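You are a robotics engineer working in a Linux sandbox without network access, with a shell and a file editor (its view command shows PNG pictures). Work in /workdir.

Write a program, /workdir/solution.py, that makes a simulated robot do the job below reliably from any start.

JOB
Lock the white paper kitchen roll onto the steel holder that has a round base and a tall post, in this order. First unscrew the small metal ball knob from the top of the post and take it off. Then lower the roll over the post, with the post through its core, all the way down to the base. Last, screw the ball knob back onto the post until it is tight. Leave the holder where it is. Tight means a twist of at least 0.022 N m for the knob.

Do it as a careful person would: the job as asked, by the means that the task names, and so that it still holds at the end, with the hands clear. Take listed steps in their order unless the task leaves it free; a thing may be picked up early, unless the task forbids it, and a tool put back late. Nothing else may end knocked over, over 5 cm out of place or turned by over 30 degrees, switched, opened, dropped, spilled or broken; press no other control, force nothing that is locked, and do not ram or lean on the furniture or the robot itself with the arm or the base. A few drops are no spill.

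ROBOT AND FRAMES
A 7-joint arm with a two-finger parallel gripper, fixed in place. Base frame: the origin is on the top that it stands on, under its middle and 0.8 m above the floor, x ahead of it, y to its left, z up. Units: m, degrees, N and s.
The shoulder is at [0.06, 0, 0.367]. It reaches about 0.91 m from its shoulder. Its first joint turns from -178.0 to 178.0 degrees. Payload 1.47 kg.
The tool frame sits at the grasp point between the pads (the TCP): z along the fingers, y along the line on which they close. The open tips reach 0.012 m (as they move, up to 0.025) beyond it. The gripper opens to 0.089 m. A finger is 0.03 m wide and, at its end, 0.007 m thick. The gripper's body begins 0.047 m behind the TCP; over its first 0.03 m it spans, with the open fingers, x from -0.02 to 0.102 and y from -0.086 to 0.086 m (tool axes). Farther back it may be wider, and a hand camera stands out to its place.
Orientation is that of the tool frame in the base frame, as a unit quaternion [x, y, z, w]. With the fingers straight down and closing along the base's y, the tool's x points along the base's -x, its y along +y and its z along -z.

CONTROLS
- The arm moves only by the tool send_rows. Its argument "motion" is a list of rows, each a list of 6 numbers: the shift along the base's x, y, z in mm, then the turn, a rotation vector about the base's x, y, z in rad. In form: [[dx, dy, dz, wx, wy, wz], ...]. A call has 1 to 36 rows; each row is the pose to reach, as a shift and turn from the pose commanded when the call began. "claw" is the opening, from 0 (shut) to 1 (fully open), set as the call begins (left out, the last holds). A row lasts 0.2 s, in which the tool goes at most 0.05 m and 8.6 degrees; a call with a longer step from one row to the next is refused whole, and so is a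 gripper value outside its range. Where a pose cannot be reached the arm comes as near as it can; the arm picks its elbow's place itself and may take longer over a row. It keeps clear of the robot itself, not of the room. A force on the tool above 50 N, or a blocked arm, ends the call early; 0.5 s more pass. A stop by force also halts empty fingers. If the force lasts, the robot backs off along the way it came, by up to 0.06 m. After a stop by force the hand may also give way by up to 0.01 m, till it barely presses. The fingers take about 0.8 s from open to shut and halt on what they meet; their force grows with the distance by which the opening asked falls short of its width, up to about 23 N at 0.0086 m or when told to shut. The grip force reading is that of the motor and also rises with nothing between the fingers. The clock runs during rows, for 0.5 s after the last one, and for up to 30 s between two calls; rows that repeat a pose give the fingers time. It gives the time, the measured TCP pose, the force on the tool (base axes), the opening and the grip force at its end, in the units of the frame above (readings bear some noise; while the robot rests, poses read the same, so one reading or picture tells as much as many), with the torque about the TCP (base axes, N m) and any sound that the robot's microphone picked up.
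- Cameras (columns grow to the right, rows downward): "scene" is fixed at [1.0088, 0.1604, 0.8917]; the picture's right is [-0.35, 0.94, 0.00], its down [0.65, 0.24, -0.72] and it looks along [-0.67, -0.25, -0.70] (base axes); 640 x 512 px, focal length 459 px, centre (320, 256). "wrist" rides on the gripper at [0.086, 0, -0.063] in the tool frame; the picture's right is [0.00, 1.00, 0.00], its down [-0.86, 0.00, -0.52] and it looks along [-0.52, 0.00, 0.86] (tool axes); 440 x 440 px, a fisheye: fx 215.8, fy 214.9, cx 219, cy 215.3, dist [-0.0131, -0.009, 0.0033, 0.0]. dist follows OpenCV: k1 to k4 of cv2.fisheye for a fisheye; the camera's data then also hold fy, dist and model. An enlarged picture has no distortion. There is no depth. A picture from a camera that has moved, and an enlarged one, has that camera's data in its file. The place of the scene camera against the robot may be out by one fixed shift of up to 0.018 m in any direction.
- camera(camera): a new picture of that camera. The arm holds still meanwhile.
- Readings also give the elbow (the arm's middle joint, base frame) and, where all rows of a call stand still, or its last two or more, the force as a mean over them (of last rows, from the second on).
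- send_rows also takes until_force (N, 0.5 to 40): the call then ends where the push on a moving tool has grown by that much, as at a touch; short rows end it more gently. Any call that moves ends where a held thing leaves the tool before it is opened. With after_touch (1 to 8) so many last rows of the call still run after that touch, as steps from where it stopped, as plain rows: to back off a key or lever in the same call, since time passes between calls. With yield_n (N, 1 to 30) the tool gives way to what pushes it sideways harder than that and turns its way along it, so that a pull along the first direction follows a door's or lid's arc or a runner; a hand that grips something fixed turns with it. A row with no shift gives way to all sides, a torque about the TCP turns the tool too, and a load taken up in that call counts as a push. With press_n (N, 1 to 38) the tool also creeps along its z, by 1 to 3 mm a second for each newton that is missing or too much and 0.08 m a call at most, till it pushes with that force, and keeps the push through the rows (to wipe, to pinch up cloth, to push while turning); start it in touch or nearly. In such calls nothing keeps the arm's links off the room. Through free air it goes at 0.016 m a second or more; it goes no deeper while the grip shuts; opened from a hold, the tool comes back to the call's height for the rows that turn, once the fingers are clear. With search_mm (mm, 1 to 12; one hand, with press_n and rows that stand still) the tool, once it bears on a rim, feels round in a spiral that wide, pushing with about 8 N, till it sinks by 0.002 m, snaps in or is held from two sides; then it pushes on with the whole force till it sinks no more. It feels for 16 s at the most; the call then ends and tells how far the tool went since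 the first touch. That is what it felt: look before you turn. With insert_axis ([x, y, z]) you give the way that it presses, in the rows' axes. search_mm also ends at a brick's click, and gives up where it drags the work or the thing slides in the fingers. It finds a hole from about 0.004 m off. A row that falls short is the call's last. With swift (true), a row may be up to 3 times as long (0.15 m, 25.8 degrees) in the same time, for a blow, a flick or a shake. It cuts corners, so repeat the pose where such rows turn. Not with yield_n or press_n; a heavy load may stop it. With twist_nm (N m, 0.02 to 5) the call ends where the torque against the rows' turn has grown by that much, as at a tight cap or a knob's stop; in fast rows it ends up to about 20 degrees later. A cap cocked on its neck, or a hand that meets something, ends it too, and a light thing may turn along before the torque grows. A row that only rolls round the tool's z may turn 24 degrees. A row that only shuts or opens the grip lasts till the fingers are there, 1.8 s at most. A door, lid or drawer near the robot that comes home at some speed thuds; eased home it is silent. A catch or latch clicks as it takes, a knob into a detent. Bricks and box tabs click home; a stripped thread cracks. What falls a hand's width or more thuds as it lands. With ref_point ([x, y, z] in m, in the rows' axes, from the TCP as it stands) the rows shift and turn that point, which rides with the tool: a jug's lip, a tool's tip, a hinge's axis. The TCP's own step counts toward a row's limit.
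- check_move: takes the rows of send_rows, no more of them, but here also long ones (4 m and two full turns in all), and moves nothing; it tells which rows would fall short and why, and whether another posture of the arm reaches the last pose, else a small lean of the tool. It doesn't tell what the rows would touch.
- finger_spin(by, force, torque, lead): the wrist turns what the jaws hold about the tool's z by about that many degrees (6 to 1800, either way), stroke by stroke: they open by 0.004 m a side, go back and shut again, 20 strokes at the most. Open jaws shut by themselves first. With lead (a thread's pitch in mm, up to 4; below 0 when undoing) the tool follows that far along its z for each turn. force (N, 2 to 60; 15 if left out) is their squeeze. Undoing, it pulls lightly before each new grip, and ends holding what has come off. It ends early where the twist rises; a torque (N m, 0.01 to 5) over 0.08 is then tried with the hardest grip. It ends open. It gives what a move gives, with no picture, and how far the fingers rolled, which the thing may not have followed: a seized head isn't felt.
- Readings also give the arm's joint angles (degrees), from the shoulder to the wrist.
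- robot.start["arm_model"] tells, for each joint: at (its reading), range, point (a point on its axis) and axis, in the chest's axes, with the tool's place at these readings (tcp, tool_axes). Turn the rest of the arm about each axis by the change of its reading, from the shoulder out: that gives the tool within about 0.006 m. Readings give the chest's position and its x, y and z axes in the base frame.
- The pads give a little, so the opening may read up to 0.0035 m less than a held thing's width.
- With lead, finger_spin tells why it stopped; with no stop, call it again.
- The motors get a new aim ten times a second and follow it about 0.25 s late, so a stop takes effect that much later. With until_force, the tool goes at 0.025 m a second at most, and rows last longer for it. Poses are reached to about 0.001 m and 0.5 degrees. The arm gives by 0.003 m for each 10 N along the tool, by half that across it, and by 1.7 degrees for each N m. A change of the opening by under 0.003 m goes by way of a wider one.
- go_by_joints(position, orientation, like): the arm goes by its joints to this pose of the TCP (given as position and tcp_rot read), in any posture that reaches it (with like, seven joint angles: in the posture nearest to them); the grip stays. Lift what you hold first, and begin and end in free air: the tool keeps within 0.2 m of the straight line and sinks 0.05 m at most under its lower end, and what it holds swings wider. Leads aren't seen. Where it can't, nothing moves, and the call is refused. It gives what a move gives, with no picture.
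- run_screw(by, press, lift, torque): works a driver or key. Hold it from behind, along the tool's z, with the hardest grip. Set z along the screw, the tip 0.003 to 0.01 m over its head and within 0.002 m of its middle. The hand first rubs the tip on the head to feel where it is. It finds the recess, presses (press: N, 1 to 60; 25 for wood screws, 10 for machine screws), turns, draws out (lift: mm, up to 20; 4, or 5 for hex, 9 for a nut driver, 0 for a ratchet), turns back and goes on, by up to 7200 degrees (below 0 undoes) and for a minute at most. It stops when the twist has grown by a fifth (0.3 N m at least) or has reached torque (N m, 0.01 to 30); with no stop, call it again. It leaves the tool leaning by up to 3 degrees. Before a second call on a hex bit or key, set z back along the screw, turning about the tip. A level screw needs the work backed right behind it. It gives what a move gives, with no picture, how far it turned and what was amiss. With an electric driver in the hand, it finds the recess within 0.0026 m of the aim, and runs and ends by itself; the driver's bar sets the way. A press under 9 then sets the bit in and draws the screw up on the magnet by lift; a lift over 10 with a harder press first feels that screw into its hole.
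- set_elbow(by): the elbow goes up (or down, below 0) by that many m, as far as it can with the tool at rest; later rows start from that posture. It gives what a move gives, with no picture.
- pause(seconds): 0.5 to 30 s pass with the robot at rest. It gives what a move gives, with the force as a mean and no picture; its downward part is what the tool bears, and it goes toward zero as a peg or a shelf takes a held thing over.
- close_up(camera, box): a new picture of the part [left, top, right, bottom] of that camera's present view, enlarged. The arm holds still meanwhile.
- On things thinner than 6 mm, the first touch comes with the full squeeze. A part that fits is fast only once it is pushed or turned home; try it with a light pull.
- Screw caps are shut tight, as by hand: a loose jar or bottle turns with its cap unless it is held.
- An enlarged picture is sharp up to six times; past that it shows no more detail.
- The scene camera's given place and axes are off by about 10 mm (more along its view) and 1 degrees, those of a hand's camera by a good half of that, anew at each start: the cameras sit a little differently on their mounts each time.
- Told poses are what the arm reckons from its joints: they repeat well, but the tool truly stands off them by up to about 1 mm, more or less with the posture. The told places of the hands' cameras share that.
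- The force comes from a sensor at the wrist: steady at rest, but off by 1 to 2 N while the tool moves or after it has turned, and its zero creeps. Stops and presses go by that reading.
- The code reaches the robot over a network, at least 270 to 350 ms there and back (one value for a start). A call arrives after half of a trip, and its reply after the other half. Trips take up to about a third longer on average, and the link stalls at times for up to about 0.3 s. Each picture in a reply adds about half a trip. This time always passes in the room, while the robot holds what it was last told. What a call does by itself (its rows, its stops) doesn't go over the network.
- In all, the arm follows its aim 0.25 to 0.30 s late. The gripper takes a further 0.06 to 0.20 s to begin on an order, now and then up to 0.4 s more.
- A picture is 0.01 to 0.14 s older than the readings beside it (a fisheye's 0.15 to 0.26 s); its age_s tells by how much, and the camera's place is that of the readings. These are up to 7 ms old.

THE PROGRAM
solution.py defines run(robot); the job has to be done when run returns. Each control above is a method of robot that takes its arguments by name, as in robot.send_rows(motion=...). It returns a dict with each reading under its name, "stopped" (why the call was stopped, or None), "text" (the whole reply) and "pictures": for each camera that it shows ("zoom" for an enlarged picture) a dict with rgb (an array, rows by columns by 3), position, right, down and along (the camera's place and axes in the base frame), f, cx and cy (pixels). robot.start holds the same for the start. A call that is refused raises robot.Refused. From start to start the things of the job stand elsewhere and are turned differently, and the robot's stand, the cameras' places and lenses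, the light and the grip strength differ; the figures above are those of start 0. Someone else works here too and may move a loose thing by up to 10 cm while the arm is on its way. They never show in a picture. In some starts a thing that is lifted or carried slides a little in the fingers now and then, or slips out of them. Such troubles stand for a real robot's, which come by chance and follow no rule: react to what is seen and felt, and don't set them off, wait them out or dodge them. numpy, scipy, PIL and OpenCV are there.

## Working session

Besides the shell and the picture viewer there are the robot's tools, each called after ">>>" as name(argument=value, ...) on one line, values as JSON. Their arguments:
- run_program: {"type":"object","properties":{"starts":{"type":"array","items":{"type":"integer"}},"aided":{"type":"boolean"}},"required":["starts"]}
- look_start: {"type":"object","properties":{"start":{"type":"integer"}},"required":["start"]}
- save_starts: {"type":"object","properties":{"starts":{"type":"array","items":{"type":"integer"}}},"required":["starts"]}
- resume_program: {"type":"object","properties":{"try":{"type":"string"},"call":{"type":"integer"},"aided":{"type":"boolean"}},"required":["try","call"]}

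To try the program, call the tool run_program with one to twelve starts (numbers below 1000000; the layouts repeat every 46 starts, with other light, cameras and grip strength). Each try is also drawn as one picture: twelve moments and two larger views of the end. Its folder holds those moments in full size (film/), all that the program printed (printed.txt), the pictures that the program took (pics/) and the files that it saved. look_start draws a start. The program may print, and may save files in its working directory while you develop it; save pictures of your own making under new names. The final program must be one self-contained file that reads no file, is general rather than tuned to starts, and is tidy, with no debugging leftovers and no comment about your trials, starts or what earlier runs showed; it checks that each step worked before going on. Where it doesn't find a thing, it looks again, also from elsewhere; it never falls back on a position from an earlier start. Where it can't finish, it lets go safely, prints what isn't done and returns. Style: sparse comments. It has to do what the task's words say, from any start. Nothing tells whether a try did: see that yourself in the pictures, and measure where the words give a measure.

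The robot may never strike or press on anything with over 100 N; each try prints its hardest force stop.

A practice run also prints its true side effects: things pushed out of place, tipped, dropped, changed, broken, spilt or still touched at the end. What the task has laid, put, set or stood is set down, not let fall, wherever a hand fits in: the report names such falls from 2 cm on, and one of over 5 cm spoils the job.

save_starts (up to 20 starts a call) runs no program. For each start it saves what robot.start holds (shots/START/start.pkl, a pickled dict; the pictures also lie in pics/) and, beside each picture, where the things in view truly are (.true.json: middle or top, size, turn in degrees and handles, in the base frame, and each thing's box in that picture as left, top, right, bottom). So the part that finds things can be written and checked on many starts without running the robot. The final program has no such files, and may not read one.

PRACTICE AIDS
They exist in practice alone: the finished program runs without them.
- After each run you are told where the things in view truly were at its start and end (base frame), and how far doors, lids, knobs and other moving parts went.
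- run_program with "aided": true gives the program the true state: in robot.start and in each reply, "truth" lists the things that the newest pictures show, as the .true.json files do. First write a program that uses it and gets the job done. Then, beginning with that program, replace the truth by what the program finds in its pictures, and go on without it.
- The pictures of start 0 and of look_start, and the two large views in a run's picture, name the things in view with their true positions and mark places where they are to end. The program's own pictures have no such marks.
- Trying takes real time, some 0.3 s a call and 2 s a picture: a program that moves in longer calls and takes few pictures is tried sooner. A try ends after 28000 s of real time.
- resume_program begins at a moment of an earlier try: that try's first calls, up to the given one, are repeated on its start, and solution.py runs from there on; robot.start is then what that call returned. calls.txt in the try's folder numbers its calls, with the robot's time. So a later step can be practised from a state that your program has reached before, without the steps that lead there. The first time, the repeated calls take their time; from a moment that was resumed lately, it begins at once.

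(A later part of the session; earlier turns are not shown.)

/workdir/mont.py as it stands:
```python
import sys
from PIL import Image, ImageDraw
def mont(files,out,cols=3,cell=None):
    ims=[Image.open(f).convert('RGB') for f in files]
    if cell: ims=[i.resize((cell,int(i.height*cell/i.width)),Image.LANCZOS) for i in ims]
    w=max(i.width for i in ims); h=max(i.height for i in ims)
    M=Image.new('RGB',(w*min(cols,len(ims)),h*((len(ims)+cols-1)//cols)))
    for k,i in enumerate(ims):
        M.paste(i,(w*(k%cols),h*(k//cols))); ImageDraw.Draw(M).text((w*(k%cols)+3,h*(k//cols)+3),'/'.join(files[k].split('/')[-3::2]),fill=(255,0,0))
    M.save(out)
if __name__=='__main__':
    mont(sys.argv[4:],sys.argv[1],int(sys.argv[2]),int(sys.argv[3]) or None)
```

```bash
cd /workdir && cat runs/013_start15/log.txt | sed -n 25,75p; echo; cat runs/013_start8/log.txt | sed -n 55,100p
```

```text
STEP taking the knob off
  . 34.9 [0.2262, -0.012, 0.3999] J [-4, -65, 0, 150, 0, 95, 0] F [1.1, 2.2, -0.2] T 0.05 op 0.0888    
  . 37.0 [0.2263, -0.0117, 0.3296] J [-4, -69, 0, 163, 0, 87, 0] F [0.7, 2.0, -0.7] T 0.04 op 0.05    
measure 0.69 0.59 [ 0.2268 -0.0121  0.2628]
  . 39.8 [0.2269, -0.0124, 0.3197] J [-4, -70, 0, 164, 0, 85, 0] F [0.6, 1.9, -0.3] T 0.04 op 0.05    
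  . 41.1 [0.227, -0.0124, 0.3199] J [-4, -70, 0, 164, 0, 85, 0] F [0.5, 1.9, -0.4] T 0.04 op 0.05    
  . 42.5 [0.2264, -0.0117, 0.32] J [-4, -70, 0, 164, 0, 85, 0] F [0.5, 1.9, -0.4] T 0.05 op 0.05    
  . 45.3 [0.2268, -0.0121, 0.2888] J [-4, -71, 0, 170, 0, 81, 0] F [0.2, 0.0, -0.4] T -0.01 op 0.05    
  . 46.5 [0.2268, -0.0121, 0.2889] J [-4, -71, 0, 170, 0, 81, 0] F [0.1, -0.1, -0.3] T -0.01 op 0.05    
  . 47.9 [0.226, -0.0128, 0.2899] J [-4, -72, 0, 170, 0, 81, 0] F [0.5, 0.0, 0.1] T -0.01 op 0.05    
  . 49.2 [0.2269, -0.0119, 0.29] J [-4, -71, 0, 170, 0, 81, 0] F [0.1, -0.2, -0.5] T -0.02 op 0.05    
  . 51.8 [0.2268, -0.012, 0.29] J [-4, -71, 0, 170, 0, 81, 0] F [0.02, -0.5, -0.33] T 0.0 op 0.0318    
  . 120.3 [0.2261, -0.0118, 0.2927] J [30, -80, -25, 168, -25, 89, -102] F [-0.17, -1.43, 0.16] T -0.02 op 0.0477  -610.0  
  . 185.2 [0.2264, -0.0124, 0.2943] J [29, -79, -25, 168, -24, 89, -103] F [-0.27, -1.17, 0.27] T -0.03 op 0.0492  -480.0  
  . 249.6 [0.2264, -0.0129, 0.2955] J [28, -78, -25, 167, -24, 89, -104] F [-0.41, -1.4, 0.42] T -0.03 op 0.0485  -480.0  
  . 316.3 [0.227, -0.0132, 0.2971] J [28, -76, -24, 167, -23, 89, -104] F [-0.47, -1.3, 0.28] T -0.06 op 0.0474  -480.0  
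  . 333.2 [0.2268, -0.0127, 0.3031] J [29, -76, -24, 166, -23, 90, -104] F [-0.6, -1.3, -0.4] T -0.04 op 0.0326 it has come off its thread and is still held -120.0  [('stand', [0.227, -0.013, 0.138], 0, -124.0), ('roll', [0.729, 0.01, 0.113], 0, 81.0), ('knob', [0.227, -0.013, 0.288], 0, -119.0)]
turns 2170.0
  . 335.4 [0.2268, -0.0127, 0.303] J [29, -76, -24, 166, -23, 90, -104] F [-0.72, -1.31, -0.42] T -0.05 op 0.0326    
  . 337.9 [0.2265, -0.013, 0.3148] J [30, -76, -22, 164, -22, 91, -104] F [0.2, 0.0, 0.1] T 0.0 op 0.0326    
  . 339.1 [0.2267, -0.0127, 0.3302] J [30, -75, -21, 161, -21, 93, -104] F [0.2, -0.2, 0.1] T 0.0 op 0.0326    
parking 0.07 0.112 0.07 [0.544 0.068 0.   ]
  . 342.1 [0.3361, -0.0006, 0.3298] J [26, -42, -22, 150, -15, 72, -72] F [0.2, 0.5, -0.1] T 0.01 op 0.0 stopped in row 10: the held thing left the tool; the command   [('stand', [0.227, -0.013, 0.138], 0, -124.0), ('roll', [0.729, 0.01, 0.113], 0, 81.0), ('knob', [0.253, -0.004, 0.025], 0, -94.0)]
  . 344.1 [0.3357, -0.0009, 0.3996] J [27, -43, -19, 139, -13, 83, -73] F [0.2, 0.8, 0.1] T 0.02 op 0.0    
STEP lowering the roll over the post
  . 347.3 [0.7056, 0.0067, 0.3999] J [0, 41, 0, 47, 0, 93, -90] F [0.4, 1.2, 0.0] T 0.01 op 0.0    
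pick_out [0.71, 0.22, 0.22, 0.21] 0.72 [ 0.7301  0.0072 -0.0022]
  . 350.6 [0.6961, 0.0073, 0.2779] J [0, 36, 1, 75, 0, 69, -90] F [0.4, 0.6, 0.0] T 0.01 op 0.0655    
pick_out [0.72, 0.11, 0.07, 0.06] 0.73 [0.728  0.0093 0.    ]
roll err [-0.0011  0.0006] [ 0.7279  0.0106 -0.0004]
  . 352.6 [0.6946, 0.0098, 0.2779] J [0, 35, 1, 77, 0, 68, -90] F [0.3, 0.4, 0.1] T 0.01 op 0.0655    
  . 353.9 [0.6931, 0.0101, 0.2782] J [0, 35, 1, 76, 0, 69, -89] F [0.2, 0.6, 0.1] T 0.01 op 0.0655    
  . 355.2 [0.6945, 0.0098, 0.2782] J [0, 35, 1, 76, -1, 69, -90] F [0.0, 0.6, 0.2] T 0.01 op 0.0655    
  . 358.6 [0.6942, 0.0103, 0.2277] J [0, 38, 1, 80, -1, 62, -89] F [0.1, -0.2, 0.2] T 0.0 op 0.0655    
  . 361.3 [0.6944, 0.0101, 0.2284] J [0, 38, 1, 80, -1, 62, -89] F [0.44, -0.39, 0.98] T 0.0 op 0.0307    
  . 363.5 [0.6937, 0.0103, 0.248] J [0, 36, 1, 79, -1, 65, -89] F [0.2, -0.1, -1.5] T 0.01 op 0.0307    
  . 366.0 [0.6932, 0.0101, 0.3075] J [0, 34, 2, 73, -1, 73, -90] F [0.3, -0.2, -1.6] T 0.0 op 0.0307    
  . 372.9 [0.2285, 0.0194, 0.523] J [-8, -54, 6, 124, 5, 110, 1] F [0.4, 0.3, -1.6] T 0.02 op 0.0303    
held roll 0.6432 [0.0006 0.0312 0.2311] [-0.0095  0.0032 -0.9999] mid [-0.0005  0.0316  0.1186] true (array([0.0005, 0.031 , 0.1171]), 0)
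pick_out [0.32, 0.23, 0.15, 0.11] 0.36 [ 0.2329 -0.0134 -0.0133]
measure 0.58 0.52 [ 0.2272 -0.0137  0.0012]
base off [ 0.0004 -0.0017  0.    ]
  . 375.9 [0.2313, 0.0197, 0.5144] J [-8, -54, 6, 126, 5, 109, 1] F [0.7, 0.5, -1.4] T 0.01 op 0.0303    
  . 380.4 [0.23, 0.0199, 0.4789] J [-8, -58, 6, 133, 5, 104, 1] F [-0.1, -0.2, -1.7] T 0.0 op 0.0303    
  . 387.4 [0.231, 0.0195, 0.3311] J [-6, -67, 8, 161, 8, 87, 1] F [0.0, -0.2, -1.8] T 0.0 op 0.0303    
  . 389.3 [0.2295, 0.024, 0.3162] J [-4, -69, 9, 164, 8, 85, 1] F [0.1, 0.6, -1.2] T 0.0 op 0.0303    
  . 392.4 [0.2296, 0.0242, 0.2708] J [-3, -70, 10, 172, 10, 78, 1] F [-0.6, -1.0, -2.0] T 0.0 op 0.0303    
  . 394.0 [0.2294, 0.0241, 0.268] J [-3, -70, 10, 172, 10, 78, 1] F [-0.1, -1.0, -2.0] T -0.01 op 0.0303 stopped in row 4: the force on the tool changed by as much a   [('stand', [0.227, -0.013, 0.138], 0, -124.0), ('roll', [0.227, -0.008, 0.151], 0, -9.0), ('knob', [0.253, -0.004, 0.025], 0, -94.0)]
left to fall 0.0249
  . 395.3 [0.2302, 0.0242, 0.2695] J [-3, -69, 10, 172, 10, 78, 1] F [-0.7, -2.0, -2.2] T -0.02 op 0.0303    
  . 397.6 [0.2303, 0.0273, 0.2695] J [-3, -69, 11, 172, 10, 78, 2] F [-0.24, -0.03, 0.07] T -0.01 op 0.0381    

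  . 259.9 [0.66, -0.0263, 0.4002] J [-3, 26, 1, 70, 0, 84, -90] F [-0.2, -0.2, -0.3] T -0.01 op 0.0504    
pick_out [0.76, 0.21, 0.19, 0.19] 0.77 [ 0.6597 -0.0273 -0.0077]
  . 263.1 [0.6257, -0.0254, 0.2774] J [-4, 21, 1, 98, 0, 61, -90] F [-0.2, 0.2, 0.1] T -0.01 op 0.0664    
pick_out [0.69, 0.12, 0.08, 0.07] 0.68 [ 0.6614 -0.0241  0.0001]
roll err [-0.0003  0.0009] [ 0.6607 -0.0231  0.0003]
  . 265.0 [0.6268, -0.0219, 0.2789] J [-4, 21, 2, 98, -1, 62, -90] F [-0.7, 0.2, -0.4] T -0.01 op 0.0664    
  . 266.3 [0.6267, -0.0219, 0.2778] J [-4, 21, 2, 98, -1, 61, -90] F [-0.3, 0.2, -0.3] T 0.0 op 0.0664    
  . 267.6 [0.6268, -0.022, 0.2778] J [-4, 21, 2, 98, -1, 61, -90] F [-0.5, 0.0, -0.2] T -0.02 op 0.0664    
  . 270.8 [0.6266, -0.0218, 0.2278] J [-4, 24, 2, 102, -1, 54, -89] F [0.1, 0.2, -0.1] T 0.0 op 0.0664    
  . 273.5 [0.627, -0.0217, 0.2285] J [-4, 24, 2, 101, -1, 54, -89] F [0.12, -0.23, 0.72] T 0.0 op 0.03    
  . 275.5 [0.6268, -0.0219, 0.2475] J [-4, 23, 2, 100, -1, 57, -89] F [0.0, 0.1, -1.7] T 0.0 op 0.03    
  . 278.0 [0.6257, -0.0215, 0.3081] J [-4, 19, 2, 95, -1, 65, -89] F [-0.3, -0.2, -1.7] T 0.0 op 0.03    
  . 282.5 [0.4431, 0.0399, 0.5249] J [0, -15, 5, 100, 1, 95, -91] F [-0.3, -0.3, 0.4] T 0.0 op 0.0 stopped in row 18: the held thing left the tool; the command   [('stand', [0.443, 0.046, 0.138], 0, 170.0), ('roll', [0.709, 0.038, 0.05], 90, 94.0), ('knob', [0.339, -0.052, 0.013], 0, -28.0)]
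  . 285.5 [0.4454, 0.049, 0.3286] J [2, -15, 5, 132, 2, 63, -91] F [-0.1, -0.1, 0.4] T 0.01 op 0.0884    
pick_out [0.27, 0.22, 0.14, 0.06] 0.28 [0.4343 0.0612 0.0209]
roll on? 0.2828 [-0.0123  0.0129  0.0206]
  . 288.2 [0.4456, 0.0492, 0.4004] J [2, -18, 5, 123, 1, 75, -91] F [-0.2, -0.3, 0.0] T 0.0 op 0.0884    
  . 289.8 [0.4431, 0.0396, 0.4] J [27, -19, -18, 123, -6, 75, -84] F [-0.3, 0.1, 0.4] T 0.0 op 0.0884    
pick_out [0.34, 0.29, 0.24, 0.23] 0.35 [0.4419 0.0646 0.0074]
scene [(0.28, array([0.5421, 0.066 , 0.    ])), (0.25, array([ 0.1941, -0.378 ,  0.    ])), (0.22, array([ 0.2581, -0.462 ,  0.    ]))]
  . 292.9 [0.3702, 0.113, 0.3997] J [43, -31, -18, 132, -10, 78, -80] F [0.0, -0.4, 0.2] T 0.0 op 0.0884    
pick_out [0.3, 0.3, 0.28, 0.27] 0.31 [0.2935 0.1352 0.0081]
  . 296.9 [0.6667, 0.221, 0.3998] J [19, 40, 2, 47, -1, 92, -90] F [0.1, -0.1, 0.2] T 0.0 op 0.0884    
pick_out [0.32, 0.29, 0.25, 0.24] 0.32 [0.6323 0.1952 0.    ]
  . 300.8 [0.3698, -0.1126, 0.3997] J [2, -31, -18, 132, -9, 78, -81] F [-0.1, 0.1, 0.2] T 0.0 op 0.0884    
pick_out [0.39, 0.29, 0.24, 0.23] 0.39 [0.4274 0.0206 0.    ]
  . 304.7 [0.6667, -0.2211, 0.3999] J [-20, 41, 0, 46, 0, 93, -90] F [-0.1, -0.3, 0.0] T 0.0 op 0.0884    
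pick_out [0.35, 0.34, 0.31, 0.3] 0.36 [ 0.6718 -0.1134 -0.0072]
  . 308.7 [0.2244, 0.2861, 0.3999] J [59, -29, 1, 132, 0, 77, -90] F [-0.3, -0.1, 0.3] T 0.0 op 0.0884    
pick_out [0.31, 0.28, 0.26, 0.26] 0.31 [ 0.2536  0.1171 -0.0038]
  . 312.5 [0.3831, 0.5593, 0.3999] J [59, 41, 3, 46, -2, 93, -89] F [-0.5, -0.2, -0.2] T 0.0 op 0.0884    
pick_out [0.31, 0.3, 0.27, 0.26] 0.42 [ 0.2825  0.6451 -0.0257]
  . 317.3 [0.2248, -0.2861, 0.4] J [-34, -31, -20, 132, -10, 78, -80] F [0.0, 0.1, 0.1] T 0.0 op 0.0884    
pick_out [0.3, 0.25, 0.22, 0.21] 0.33 [ 0.3186 -0.1597 -0.0017]
  . 321.1 [0.3831, -0.5596, 0.3996] J [-60, 41, -1, 46, 0, 93, -90] F [0.4, -0.2, -0.3] T 0.0 op 0.0884    
pick_out [0.2, 0.16, 0.15, 0.14] 0.2 [ 0.1209 -0.425   0.    ]
  . 326.6 [0.0026, 0.3248, 0.3995] J [98, -29, 2, 132, 1, 77, -91] F [-0.4, -0.3, 0.2] T 0.0 op 0.0884    
pick_out [0.37, 0.24, 0.24, 0.23] 0.37 [ 0.3063  0.3791 -0.0208]
  . 330.5 [-0.0523, 0.636, 0.3997] J [99, 41, 2, 47, -1, 92, -89] F [-0.5, -0.1, -0.1] T -0.01 op 0.0884    
pick_out [0.28, 0.22, 0.22, 0.21] 0.27 [-0.0976  0.7666 -0.0131]
  . 337.2 [0.0025, -0.3252, 0.3998] J [-81, -30, -15, 132, -8, 78, -82] F [0.0, -0.1, -0.2] T 0.0 op 0.0884    
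pick_out [0.28, 0.27, 0.24, 0.23] 0.32 [-0.144  -0.1734  0.0214]
  . 341.1 [-0.0521, -0.6356, 0.3996] J [-99, 41, -2, 47, 1, 92, -91] F [0.4, -0.3, -0.2] T 0.0 op 0.0884    
pick_out [0.26, 0.21, 0.21, 0.21] 0.31 [-0.1445 -0.3524 -0.0149]
Traceback (most recent call last):
  File "solution.py", line 1107, in run
```

```bash
cd /workdir && ls runs/013_start0 | head -20; cat runs/013_start0/printed.txt | tail; grep -n "STEP screw" runs/013_start0/log.txt; sed -n '/STEP screw/,$p' runs/013_start0/log.txt | cut -c1-260 | sed -n 14,95p
```

```text
calls.txt
film
film.png
log.txt
pics
printed.txt
solution.py
Not done: screwing the knob back on tight (the knob does not get tight).
86:STEP screwing the knob back on tight
  . 342.6 [0.5842, 0.0449, 0.0271] J [4, 42, 0, 113, -1, 25, 1] F [0.0, 0.2, 0.1] T 0.0 op 0.0496    
  . 343.9 [0.5847, 0.044, 0.026] J [4, 42, 0, 113, -1, 25, 0] F [0.2, 0.1, 0.1] T -0.01 op 0.0496    
  . 345.2 [0.5838, 0.0442, 0.0262] J [4, 42, 0, 113, -1, 25, 0] F [0.0, 0.2, 0.1] T 0.0 op 0.0496    
  . 347.8 [0.5838, 0.0442, 0.0261] J [4, 42, 0, 113, -1, 25, 0] F [0.02, 0.17, 0.16] T 0.0 op 0.032    
  . 352.1 [0.5837, 0.0445, 0.3303] J [4, 11, 1, 103, 0, 66, 0] F [-0.1, 0.1, -0.2] T 0.0 op 0.032    
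  . 356.1 [0.3019, -0.07, 0.33] J [-4, -47, -10, 154, -7, 72, -37] F [-0.1, 0.2, 0.1] T 0.0 op 0.032    
measure 0.72 0.83 [ 0.3016 -0.0701 -0.0011]
stud off [0.0002 0.0004 0.    ] [0.0002 0.0002]
measure 0.66 0.63 [ 0.3011 -0.0707  0.3014]
held knob [-0.001   0.0002  0.0286] true (array([0.001 , 0.0005, 0.0265]), 0)
  . 359.9 [0.3032, -0.0701, 0.3102] J [-4, -46, -10, 157, -8, 69, -38] F [0.1, 0.2, 0.3] T 0.01 op 0.032    
  . 361.3 [0.303, -0.0691, 0.3092] J [-4, -46, -10, 157, -8, 69, -37] F [0.2, 0.0, -0.1] T 0.0 op 0.032    
  . 362.6 [0.3029, -0.069, 0.31] J [-4, -46, -10, 156, -8, 69, -37] F [0.2, 0.0, -0.1] T 0.0 op 0.032    
  . 366.3 [0.3032, -0.0688, 0.3013] J [-4, -45, -10, 158, -8, 67, -37] F [-0.4, -0.1, 0.3] T 0.0 op 0.032 stopped in row 14: the force on the tool changed by as much    [('stand', [0.302, -0.07, 0.138], 0, -73.0), ('roll', [0.304, -0.063, 0.125], 0, -16.0), ('
seated at True 0.2727 [-0.4 -0.1  0.3]
  . 368.1 [0.3031, -0.0692, 0.3296] J [-4, -46, -10, 154, -7, 72, -37] F [0.1, -0.1, -0.5] T 0.0 op 0.032    
  . 369.8 [0.3022, -0.0696, 0.3305] J [-4, -47, -10, 154, -8, 73, -38] F [0.0, 0.1, -0.6] T 0.0 op 0.032    
measure 0.71 0.83 [ 0.3016 -0.0701 -0.0013]
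stud off [0.0001 0.0001 0.    ] [0.0003 0.0002]
measure 0.67 0.63 [ 0.301  -0.0702  0.3018]
held knob [-0.0013 -0.0001  0.0287] true (array([ 0.0011, -0.0002,  0.026 ]), 0)
  . 373.8 [0.3036, -0.0693, 0.3095] J [-4, -46, -10, 157, -8, 68, -37] F [0.3, -0.3, -0.4] T 0.0 op 0.032    
  . 375.1 [0.3035, -0.0693, 0.3092] J [-4, -45, -10, 156, -8, 69, -37] F [-0.1, -0.1, -0.3] T 0.0 op 0.032    
  . 376.4 [0.3035, -0.0693, 0.3103] J [-4, -46, -10, 156, -8, 69, -38] F [0.1, 0.1, -0.6] T -0.01 op 0.032    
  . 380.3 [0.3032, -0.0691, 0.3013] J [-4, -46, -10, 158, -8, 67, -37] F [-0.3, 0.0, 0.4] T 0.0 op 0.032 stopped in row 14: the force on the tool changed by as much    [('stand', [0.302, -0.07, 0.138], 0, -73.0), ('roll', [0.304, -0.063, 0.125], 0, -16.0), ('k
seated at True 0.2726 [-0.3  0.   0.4]
  . 382.0 [0.3032, -0.0689, 0.3301] J [-4, -47, -10, 154, -8, 72, -37] F [-0.5, -0.4, 0.0] T 0.0 op 0.032    
  . 383.8 [0.3024, -0.0695, 0.3295] J [-4, -46, -10, 153, -7, 73, -38] F [0.0, -0.1, -0.2] T 0.0 op 0.032    
measure 0.71 0.82 [ 0.3017 -0.07   -0.0009]
stud off [-0.  0. -0.] [0.0002 0.0003]
measure 0.67 0.66 [ 0.301  -0.07    0.3012]
held knob [-0.0012 -0.0001  0.0283] true (array([0.0009, 0.    , 0.026 ]), 0)
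  . 387.5 [0.3024, -0.07, 0.3093] J [-4, -46, -10, 157, -8, 69, -37] F [-0.1, -0.2, -0.4] T 0.0 op 0.032    
  . 388.9 [0.3025, -0.07, 0.3094] J [-4, -46, -10, 157, -8, 69, -37] F [-0.2, -0.1, -0.3] T 0.0 op 0.032    
  . 390.3 [0.3011, -0.0695, 0.309] J [-4, -46, -10, 157, -8, 69, -38] F [-0.2, -0.1, -0.3] T 0.01 op 0.032    
  . 395.0 [0.3016, -0.0702, 0.2963] J [-4, -45, -11, 159, -8, 66, -38] F [-0.5, 0.1, 0.2] T 0.0 op 0.032 stopped in row 19: the force on the tool changed by as much    [('stand', [0.302, -0.07, 0.138], 0, -73.0), ('roll', [0.304, -0.063, 0.125], 0, -16.0), ('k
seated at True 0.268 [-0.5  0.1  0.2]
  . 398.5 [0.3019, -0.0694, 0.296] J [-25, -45, 8, 159, 7, 66, 39] F [-1.3, -2.1, 0.4] T 0.0 op 0.032    
  . 400.9 [0.3027, -0.0691, 0.296] J [-25, -45, 8, 159, 7, 66, 39] F [-0.19, -0.35, 0.56] T -0.02 op 0.042    
  . 402.2 [0.3018, -0.0693, 0.2971] J [-25, -45, 9, 158, 6, 66, 39] F [0.2, 0.1, 0.4] T -0.02 op 0.042    
  . 403.6 [0.3022, -0.0704, 0.2959] J [-26, -45, 8, 159, 7, 66, 39] F [-0.2, -0.3, 0.6] T 0.0 op 0.042    
  . 404.9 [0.3019, -0.069, 0.2969] J [-25, -46, 8, 159, 6, 66, 39] F [-0.2, 0.0, 0.8] T -0.02 op 0.042    
  . 480.9 [0.3017, -0.0696, 0.2944] J [41, -67, -46, 156, -42, 84, -61] F [0.12, 0.21, 1.03] T -0.03 op 0.0484  935.0  
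  . 528.0 [0.3017, -0.0696, 0.2926] J [-8, -46, -7, 160, -5, 65, 88] F [0.13, 0.35, 0.97] T -0.02 op 0.0472  725.0  
  . 530.8 [0.3022, -0.07, 0.2929] J [26, -54, -36, 157, -29, 74, -32] F [0.0, 0.0, -0.1] T -0.01 op 0.0423    
  . 532.1 [0.3019, -0.0688, 0.2898] J [25, -54, -36, 158, -30, 73, -32] F [0.3, 0.3, 0.1] T -0.01 op 0.0423    
  . 533.4 [0.3023, -0.0699, 0.2899] J [25, -54, -36, 158, -30, 73, -32] F [-0.2, 0.1, 0.1] T -0.01 op 0.0423    
  . 534.8 [0.3021, -0.0698, 0.291] J [25, -55, -36, 158, -30, 73, -32] F [0.1, 0.1, 0.0] T 0.0 op 0.0423    
  . 537.3 [0.3019, -0.0697, 0.2909] J [25, -55, -36, 158, -30, 73, -32] F [-1.11, 0.76, 0.42] T 0.0 op 0.0308    
  . 545.4 [0.3019, -0.0697, 0.2903] J [-5, -45, -10, 160, -8, 65, 72] F [-0.1, 0.2, 0.8] T -0.01 op 0.0308    
  . 548.0 [0.3019, -0.0697, 0.2903] J [-5, -45, -10, 160, -8, 65, 72] F [-0.17, 0.25, 0.48] T -0.01 op 0.0423    
  . 550.6 [0.3021, -0.07, 0.2906] J [25, -55, -36, 158, -30, 73, -32] F [0.3, 0.2, -0.3] T 0.0 op 0.0423    
  . 551.9 [0.3022, -0.0697, 0.2903] J [25, -54, -35, 158, -30, 73, -32] F [0.1, 0.1, -0.1] T -0.01 op 0.0423    
  . 554.4 [0.302, -0.0696, 0.2903] J [25, -54, -35, 158, -30, 73, -32] F [-0.12, 0.15, 0.25] T 0.0 op 0.0324    
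  . 563.3 [0.3019, -0.0699, 0.2899] J [-4, -45, -11, 159, -8, 65, 72] F [0.4, 0.0, 0.7] T 0.0 op 0.0324    
  . 566.4 [0.302, -0.07, 0.2902] J [-4, -45, -11, 159, -8, 65, 72] F [0.02, 0.16, 0.02] T 0.0 op 0.0416    
  . 568.9 [0.3018, -0.0697, 0.2904] J [25, -54, -36, 158, -30, 73, -32] F [-0.2, 0.1, -0.2] T 0.01 op 0.0416    
  . 570.2 [0.3024, -0.0695, 0.2902] J [25, -54, -36, 158, -30, 73, -32] F [-0.1, 0.2, -0.2] T 0.0 op 0.0416    
  . 571.5 [0.3026, -0.0693, 0.2902] J [26, -54, -36, 158, -30, 73, -32] F [-0.2, 0.3, -0.2] T -0.01 op 0.0416    
  . 572.8 [0.3018, -0.0698, 0.2902] J [25, -54, -36, 158, -30, 73, -32] F [0.1, 0.1, -0.1] T 0.0 op 0.0416    
  . 575.5 [0.3019, -0.0699, 0.2902] J [25, -54, -36, 158, -30, 73, -32] F [0.17, -0.31, 0.12] T 0.01 op 0.0312    
  . 583.6 [0.302, -0.0696, 0.2898] J [-4, -45, -11, 160, -9, 65, 73] F [-0.6, 1.8, 0.7] T -0.01 op 0.0312    
  . 585.9 [0.3023, -0.0703, 0.2907] J [-4, -45, -11, 159, -9, 66, 73] F [-0.12, 0.23, 0.3] T 0.0 op 0.0423    
  . 588.5 [0.3018, -0.07, 0.2904] J [25, -55, -36, 158, -30, 73, -32] F [0.1, -0.3, -0.3] T 0.0 op 0.0423    
  . 589.8 [0.302, -0.07, 0.2901] J [25, -54, -36, 158, -30, 73, -32] F [0.1, 0.0, 0.1] T 0.0 op 0.0423    
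  . 591.1 [0.3028, -0.0696, 0.2909] J [25, -54, -36, 158, -30, 73, -32] F [0.0, 0.1, 0.2] T 0.0 op 0.0423    
  . 592.5 [0.302, -0.0699, 0.2897] J [25, -54, -36, 158, -30, 73, -32] F [0.3, 0.0, 0.3] T 0.01 op 0.0423    
  . 595.0 [0.3022, -0.0699, 0.2899] J [25, -54, -36, 158, -30, 73, -32] F [-0.12, 0.29, 0.31] T -0.01 op 0.0324    
  . 598.8 [0.3024, -0.07, 0.2898] J [18, -51, -31, 158, -24, 70, -10] F [0.3, 0.1, -0.1] T -0.01 op 0.0324 stopped in row 9: the torque grew by the amount asked; the c   [('stand', [0.302, -0.07, 0.138], 0, -72.0), ('roll', [0.304, -0.063, 0.125], 0, -16.0), (
  . 600.2 [0.3023, -0.07, 0.2898] J [18, -51, -31, 158, -24, 70, -10] F [0.59, 0.16, -0.11] T -0.02 op 0.0324    
twist -0.01
  . 601.5 [0.3023, -0.07, 0.2898] J [18, -50, -30, 158, -24, 70, -9] F [-0.7, -0.5, 0.7] T -0.04 op 0.0324 stopped in row 2: the torque grew by the amount asked; the c   [('stand', [0.302, -0.07, 0.138], 0, -72.0), ('roll', [0.304, -0.063, 0.125], 0, -16.0), (
  . 602.8 [0.3023, -0.07, 0.2898] J [18, -50, -30, 158, -24, 70, -9] F [-0.95, -0.47, 0.44] T -0.05 op 0.0324    
twist -0.04
  . 604.3 [0.3025, -0.07, 0.2899] J [17, -50, -30, 158, -24, 70, -6] F [0.1, 0.6, 0.0] T -0.03 op 0.032 stopped in row 3: the torque grew by the amount asked; the c   [('stand', [0.302, -0.07, 0.138], 0, -72.0), ('roll', [0.304, -0.063, 0.125], 0, -16.0), ('kn
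  . 605.7 [0.3025, -0.07, 0.2899] J [17, -50, -30, 158, -24, 70, -6] F [0.17, 0.29, -0.03] T -0.04 op 0.032    
twist -0.03
  . 607.7 [0.3025, -0.0701, 0.2899] J [14, -49, -28, 158, -22, 69, 1] F [0.1, 0.0, 0.1] T -0.02 op 0.0312 stopped in row 4: the torque grew by the amount asked; the c   [('stand', [0.302, -0.07, 0.138], 0, -72.0), ('roll', [0.304, -0.063, 0.125], 0, -16.0), ('
  . 609.1 [0.3025, -0.0701, 0.2899] J [14, -49, -28, 158, -22, 69, 1] F [0.08, -0.03, 0.12] T -0.05 op 0.0312    
twist -0.04
  . 611.7 [0.3025, -0.0701, 0.2899] J [14, -49, -28, 158, -22, 69, 1] F [0.23, -0.08, 0.06] T -0.01 op 0.0423    
  . 613.4 [0.3023, -0.0698, 0.2897] J [24, -53, -35, 158, -29, 73, -33] F [0.1, -0.5, 0.4] T -0.01 op 0.0423    
```

```bash
cd /workdir && wc -l runs/013_start0/calls.txt; awk '{print substr($0,1,170)}' runs/013_start0/calls.txt | sed -n '1,5p;85,135p'; ls runs/013_start0/pics | tr '\n' ' '
```

```text
292 runs/013_start0/calls.txt
1 1.9 s send_rows
2 2.4 s camera
3 8.8 s go_by_joints
4 9.2 s camera
5 12.0 s send_rows
85 338.3 s send_rows
86 341.2 s send_rows
87 342.6 s send_rows
88 343.9 s send_rows
89 345.2 s send_rows
90 347.8 s send_rows
91 352.1 s send_rows
92 356.1 s send_rows
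93 356.5 s camera
94 357.1 s close_up
95 357.8 s close_up
96 359.9 s send_rows
97 361.3 s send_rows
98 362.6 s send_rows
99 366.3 s send_rows
100 368.1 s send_rows
101 369.8 s send_rows
102 370.2 s camera
103 370.8 s close_up
104 371.5 s close_up
105 373.8 s send_rows
106 375.1 s send_rows
107 376.4 s send_rows
108 380.3 s send_rows
109 382.0 s send_rows
110 383.8 s send_rows
111 384.1 s camera
112 384.7 s close_up
113 385.4 s close_up
114 387.5 s send_rows
115 388.9 s send_rows
116 390.3 s send_rows
117 395.0 s send_rows
118 398.5 s send_rows
119 400.9 s send_rows
120 402.2 s send_rows
121 403.6 s send_rows
122 404.9 s send_rows
123 480.9 s finger_spin
124 528.0 s finger_spin
125 530.8 s send_rows
126 532.1 s send_rows
127 533.4 s send_rows
128 534.8 s send_rows
129 537.3 s send_rows
130 545.4 s send_rows
131 548.0 s send_rows
132 550.6 s send_rows
133 551.9 s send_rows
134 554.4 s send_rows
135 563.3 s send_rows
000_scene.json 000_scene.png 000_wrist.json 000_wrist.png 002_scene.json 002_scene.png 005_wrist.json 005_wrist.png 007_wrist.json 007_wrist.png 008_zoom.json 008_zoom.png 009_zoom.json 009_zoom.png 012_wrist.json 012_wrist.png 013_zoom.json 013_zoom.png 014_zoom.json 014_zoom.png 017_wrist.json 017_wrist.png 018_zoom.json 018_zoom.png 019_zoom.json 019_zoom.png 020_scene.json 020_scene.png 024_wrist.json 024_wrist.png 028_wrist.json 028_wrist.png 029_zoom.json 029_zoom.png 050_wrist.json 050_wrist.png 052_wrist.json 052_wrist.png 053_zoom.json 053_zoom.png 062_wrist.json 062_wrist.png 065_wrist.json 065_wrist.png 075_wrist.json 075_wrist.png 076_zoom.json 076_zoom.png 089_wrist.json 089_wrist.png 092_wrist.json 092_wrist.png 093_zoom.json 093_zoom.png 094_zoom.json 094_zoom.png 097_wrist.json 097_wrist.png 098_zoom.json 098_zoom.png 111_wrist.json 111_wrist.png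 112_zoom.json 112_zoom.png 113_zoom.json 113_zoom.png 120_wrist.json 120_wrist.png 121_zoom.json 121_zoom.png 122_zoom.json 122_zoom.png 130_wrist.json 130_wrist.png 131_zoom.json 131_zoom.png 132_zoom.json 132_zoom.png 
```

```bash
cd /workdir && for s in 14 15; do echo == $s; cut -c1-250 runs/011_start$s/printed.txt | tail -14; done; for s in 14 15; do echo == 012 $s; cut -c1-250 runs/012_start$s/printed.txt | tail -14; done
```

```text
== 14
high t None [ 0.0011 -0.2902  0.4198] J [-47.3, -48.5, -35.3, 132.1, -25.6, 90.2, 28.9] F [-0.1  0.3  0.2] op 0.0888 None None [(' roll', [0.083, 0.348, 0.113], 0), ('stand', [0.001, -0.29, 0.138], 0)]
cal t None [ 0.001  -0.2901  0.3304] J [-51.7, -47.6, -40.1, 145.8, -29.0, 76.1, 117.8] F [-0.5  0.1 -0.3] op 0.0888 None None [(' roll', [0.083, 0.348, 0.113], 0), ('stand', [0.001, -0.29, 0.138], 0)]
cal t None [ 2.000e-04 -2.902e-01  3.300e-01] J [-32.4, -63.5, -50.1, 144.0, -43.2, 88.4, 42.5] F [-0.3  0.   0. ] op 0.0888 None None [(' roll', [0.083, 0.348, 0.113], 0), ('stand', [0.001, -0.29, 0.138], 0)]
cal t None [ 0.0016 -0.2898  0.3297] J [-16.7, -80.9, -51.8, 142.0, -53.5, 104.4, -35.4] F [ 0.  -0.3  0.5] op 0.0888 None None [(' roll', [0.083, 0.348, 0.113], 0), ('stand', [0.001, -0.29, 0.138], 0)]
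roll high t None [0.0806 0.3071 0.3493] J [109.4, -35.4, -19.2, 143.0, -11.6, 71.2, -78.9] F [ 0.   0.4 -0.2] op 0.066 None None [(' roll', [0.083, 0.348, 0.113], 0), ('stand', [0.001, -0.29, 0.138], 0)]
lean 0.0 g [0.0807487  0.31407462 0.229     ]
roll hover t None [0.081  0.3146 0.2793] J [108.5, -29.5, -21.2, 150.9, -12.2, 57.4, -79.7] F [-0.2  0.3 -0.1] op 0.066 None None [(' roll', [0.083, 0.348, 0.113], 0), ('stand', [0.001, -0.29, 0.138], 0)]
down t 38.5 [0.0807 0.3136 0.2284] J [108.1, -23.7, -22.6, 156.0, -12.2, 46.7, -80.4] F [ 0.2 -0.2 -0.2] op 0.066 None None [(' roll', [0.083, 0.348, 0.113], 0), ('stand', [0.001, -0.29, 0.138], 0)]
shut t 41.0 [0.0803 0.3141 0.2294] J [108.1, -23.8, -22.5, 155.9, -12.2, 46.8, -80.5] F [-0.32 -0.13  0.92] op 0.0316 None None [(' roll', [0.082, 0.346, 0.113], 0), ('stand', [0.001, -0.29, 0.138], 0)]
lift t 43.1 [0.0807 0.3141 0.2486] J [109.2, -26.5, -23.0, 154.1, -12.9, 51.2, -79.6] F [ 0.2 -0.1 -1.8] op 0.0316 None None [(' roll', [0.083, 0.346, 0.132], 0), ('stand', [0.001, -0.29, 0.138], 0)]
lifted t None [0.0805 0.314  0.2602] J [109.0, -27.9, -22.4, 153.0, -12.7, 53.7, -79.5] F [ 0.2  0.2 -1.6] op 0.0316 None None [(' roll', [0.083, 0.346, 0.143], 0), ('stand', [0.001, -0.29, 0.138], 0)]
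up t None [0.0809 0.3146 0.5299] J [110.8, -29.1, -16.1, 109.1, -7.8, 98.9, -80.8] F [-0.2  0.  -1.6] op 0.0312 None None [(' roll', [0.083, 0.347, 0.413], 0), ('stand', [0.001, -0.29, 0.138], 0)]
over t None [ 0.0107 -0.3218  0.5306] J [-23.7, -44.0, -41.0, 105.4, -28.4, 108.3, 120.1] F [-0.3 -0.2  0.2] op 0.0 stopped in row 8: the held thing left the tool; the commanded pose is now the measured one None [(' roll', [0.456, -0.074, -0.749], 90
scene t None [ 0.0107 -0.3218  0.5306] J [-23.7, -44.0, -41.0, 105.4, -28.4, 108.3, 120.1] F [-0.3 -0.2  0.2] op 0.0 stopped in row 8: the held thing left the tool; the commanded pose is now the measured one None [(' roll', [0.42, 0.0, -0.749], 90), 
== 15
high t None [ 0.2273 -0.0115  0.4202] J [18.5, -65.4, -10.5, 145.6, -9.5, 98.9, 16.6] F [ 0.9  2.  -0.3] op 0.0888 None None [(' roll', [0.729, 0.01, 0.113], 0), ('stand', [0.227, -0.012, 0.138], 0)]
cal t None [ 0.2267 -0.013   0.3302] J [-13.7, -69.8, 5.9, 162.6, 5.8, 87.0, 82.2] F [ 0.5  1.2 -0.4] op 0.0888 None None [(' roll', [0.729, 0.01, 0.113], 0), ('stand', [0.227, -0.012, 0.138], 0)]
cal t None [ 0.2271 -0.0116  0.3297] J [15.1, -71.0, -12.5, 162.4, -11.8, 88.3, 15.7] F [ 0.9  2.1 -0.4] op 0.0888 None None [(' roll', [0.729, 0.01, 0.113], 0), ('stand', [0.227, -0.012, 0.138], 0)]
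cal t None [ 0.2271 -0.0118  0.3302] J [44.5, -81.4, -28.0, 160.4, -28.1, 98.6, -50.6] F [ 0.3  1.6 -0.6] op 0.0888 None None [(' roll', [0.729, 0.01, 0.113], 0), ('stand', [0.227, -0.012, 0.138], 0)]
roll high t None [0.6892 0.0093 0.3482] J [146.0, -47.6, -116.8, 66.1, -41.2, 88.4, -70.1] F [0.4 1.5 0.2] op 0.0659 None None [(' roll', [0.729, 0.01, 0.113], 0), ('stand', [0.227, -0.012, 0.138], 0)]
lean 0.0 g [0.69500388 0.00948668 0.229     ]
roll hover t None [0.6947 0.0089 0.2794] J [144.5, -50.6, -119.5, 73.3, -43.1, 79.6, -68.4] F [0.5 1.2 0. ] op 0.0659 None None [(' roll', [0.729, 0.01, 0.113], 0), ('stand', [0.227, -0.012, 0.138], 0)]
down t 38.4 [0.6952 0.0098 0.2288] J [143.6, -53.7, -120.7, 77.8, -46.5, 73.9, -66.6] F [-0.3  0.2 -0.4] op 0.0659 None None [(' roll', [0.729, 0.01, 0.113], 0), ('stand', [0.227, -0.012, 0.138], 0)]
shut t 40.9 [0.6951 0.0094 0.2292] J [143.7, -53.6, -120.7, 77.7, -46.5, 74.0, -66.6] F [ 0.01 -0.14  0.05] op 0.0314 None None [(' roll', [0.728, 0.01, 0.113], 0), ('stand', [0.227, -0.012, 0.138], 0)]
lift t 42.8 [0.6953 0.0097 0.2491] J [143.8, -52.6, -119.7, 76.2, -45.7, 76.4, -67.2] F [-0.1  0.3 -1.8] op 0.0311 None None [(' roll', [0.727, 0.01, 0.132], 0), ('stand', [0.227, -0.012, 0.138], 0)]
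lifted t None [0.6945 0.0097 0.2598] J [143.3, -52.1, -118.9, 75.6, -44.8, 77.3, -67.2] F [-0.4  0.4 -2.4] op 0.0311 None None [(' roll', [0.727, 0.012, 0.143], 1), ('stand', [0.227, -0.012, 0.138], 0)]
up t None [0.6406 0.0081 0.526 ] J [168.9, -45.8, -121.7, 21.8, -44.9, 120.6, -80.3] F [-0.1  0.2 -2. ] op 0.0311 None None [(' roll', [0.673, 0.01, 0.408], 0), ('stand', [0.227, -0.012, 0.138], 0)]
over t None [ 0.2571 -0.0139  0.5305] J [30.2, -51.5, -14.1, 120.4, -11.6, 109.6, 111.1] F [ 0.  -0.1 -2. ] op 0.0292 None None [(' roll', [0.225, -0.01, 0.404], 0), ('stand', [0.227, -0.012, 0.138], 0)]
scene t None [ 0.2571 -0.0139  0.5305] J [30.2, -51.5, -14.1, 120.4, -11.6, 109.6, 111.1] F [ 0.  -0.1 -2. ] op 0.0292 None None [(' roll', [0.225, -0.01, 0.404], 0), ('stand', [0.227, -0.012, 0.138], 0)]
== 012 14
H 3.6 [ 0.001 -0.29   0.42 ] [-100.1, -36.1, -1.0, 133.6, -0.5, 82.4, 0.7] None
down 5.7 [ 0.001 -0.29   0.33 ] [-98.9, -35.4, -2.3, 147.9, -1.4, 67.4, 1.4] None
roll 7.8 [ 0.001 -0.29   0.33 ] [-89.7, -35.9, -10.2, 147.8, -6.3, 67.7, -83.5] None
roll 11.7 [ 0.    -0.29   0.331] [-129.7, -39.0, 24.0, 147.3, 15.4, 69.7, 73.9] None
tw0 REF it found no way there; nothing moved
C 19.7 [0.083 0.348 0.42 ] [83.8, -25.5, 1.9, 126.2, 0.8, 79.2, -90.7] None
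far 22.9 [0.103 0.65  0.419] [85.7, 52.2, 2.4, 23.3, -2.0, 104.6, -89.4] None
== 012 15
H 3.6 [ 0.227 -0.012  0.42 ] [-3.6, -63.2, -0.3, 145.8, -0.2, 97.5, 0.3] None
down 5.8 [ 0.227 -0.012  0.329] [-3.6, -69.1, -0.5, 162.7, -0.4, 86.4, 0.2] None
roll 7.9 [ 0.227 -0.012  0.33 ] [25.1, -73.3, -18.5, 161.7, -17.7, 90.9, -65.8] None
roll 11.9 [ 0.227 -0.012  0.33 ] [-20.1, -70.6, 10.5, 162.5, 10.0, 87.8, 75.9] None
tw0 14.6 [ 0.227 -0.012  0.33 ] [-4.1, -69.1, -0.3, 162.6, 0.0, 86.5, 0.0] None
C 19.6 [0.66  0.009 0.42 ] [-1.2, 27.0, 3.2, 65.6, -1.6, 87.6, -89.2] None
far 21.4 [0.712 0.01  0.42 ] [0.3, 54.4, 3.0, 19.1, -2.6, 106.3, -89.4] None
```

```bash
cd /workdir && ls runs/013_start6/pics | grep png | tr '\n' ' '; ls runs/013_start4/pics | grep png | tr '\n' ' '; python3 mont.py a.png 3 520 runs/013_start0/pics/111_wrist.png runs/013_start0/pics/112_zoom.png runs/013_start0/pics/113_zoom.png runs/013_start0/pics/053_zoom.png runs/013_start0/pics/098_zoom.png runs/013_start0/pics/094_zoom.png
```

```text
000_scene.png 000_wrist.png 002_scene.png 006_wrist.png 009_wrist.png 010_zoom.png 011_zoom.png 013_wrist.png 014_zoom.png 016_zoom.png 018_wrist.png 019_zoom.png 020_zoom.png 021_scene.png 025_wrist.png 030_wrist.png 031_zoom.png 051_wrist.png 054_wrist.png 055_zoom.png 064_wrist.png 066_wrist.png 076_wrist.png 077_zoom.png 090_wrist.png 093_wrist.png 094_zoom.png 095_zoom.png 098_wrist.png 099_zoom.png 114_wrist.png 115_zoom.png 116_zoom.png 119_wrist.png 120_zoom.png 132_wrist.png 133_zoom.png 134_zoom.png 000_scene.png 000_wrist.png 002_scene.png 004_wrist.png 008_wrist.png 009_zoom.png 010_zoom.png 012_wrist.png 013_zoom.png 015_zoom.png 017_wrist.png 018_zoom.png 019_zoom.png 020_scene.png 024_wrist.png 027_wrist.png 030_wrist.png 034_wrist.png 035_zoom.png 061_wrist.png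 063_wrist.png 064_zoom.png 073_wrist.png 075_wrist.png 086_wrist.png 087_zoom.png 099_wrist.png 102_wrist.png 103_zoom.png 104_zoom.png 107_wrist.png 108_zoom.png 120_wrist.png 121_zoom.png 122_zoom.png 130_wrist.png 131_zoom.png 132_zoom.png 138_wrist.png 139_zoom.png 140_zoom.png 
```

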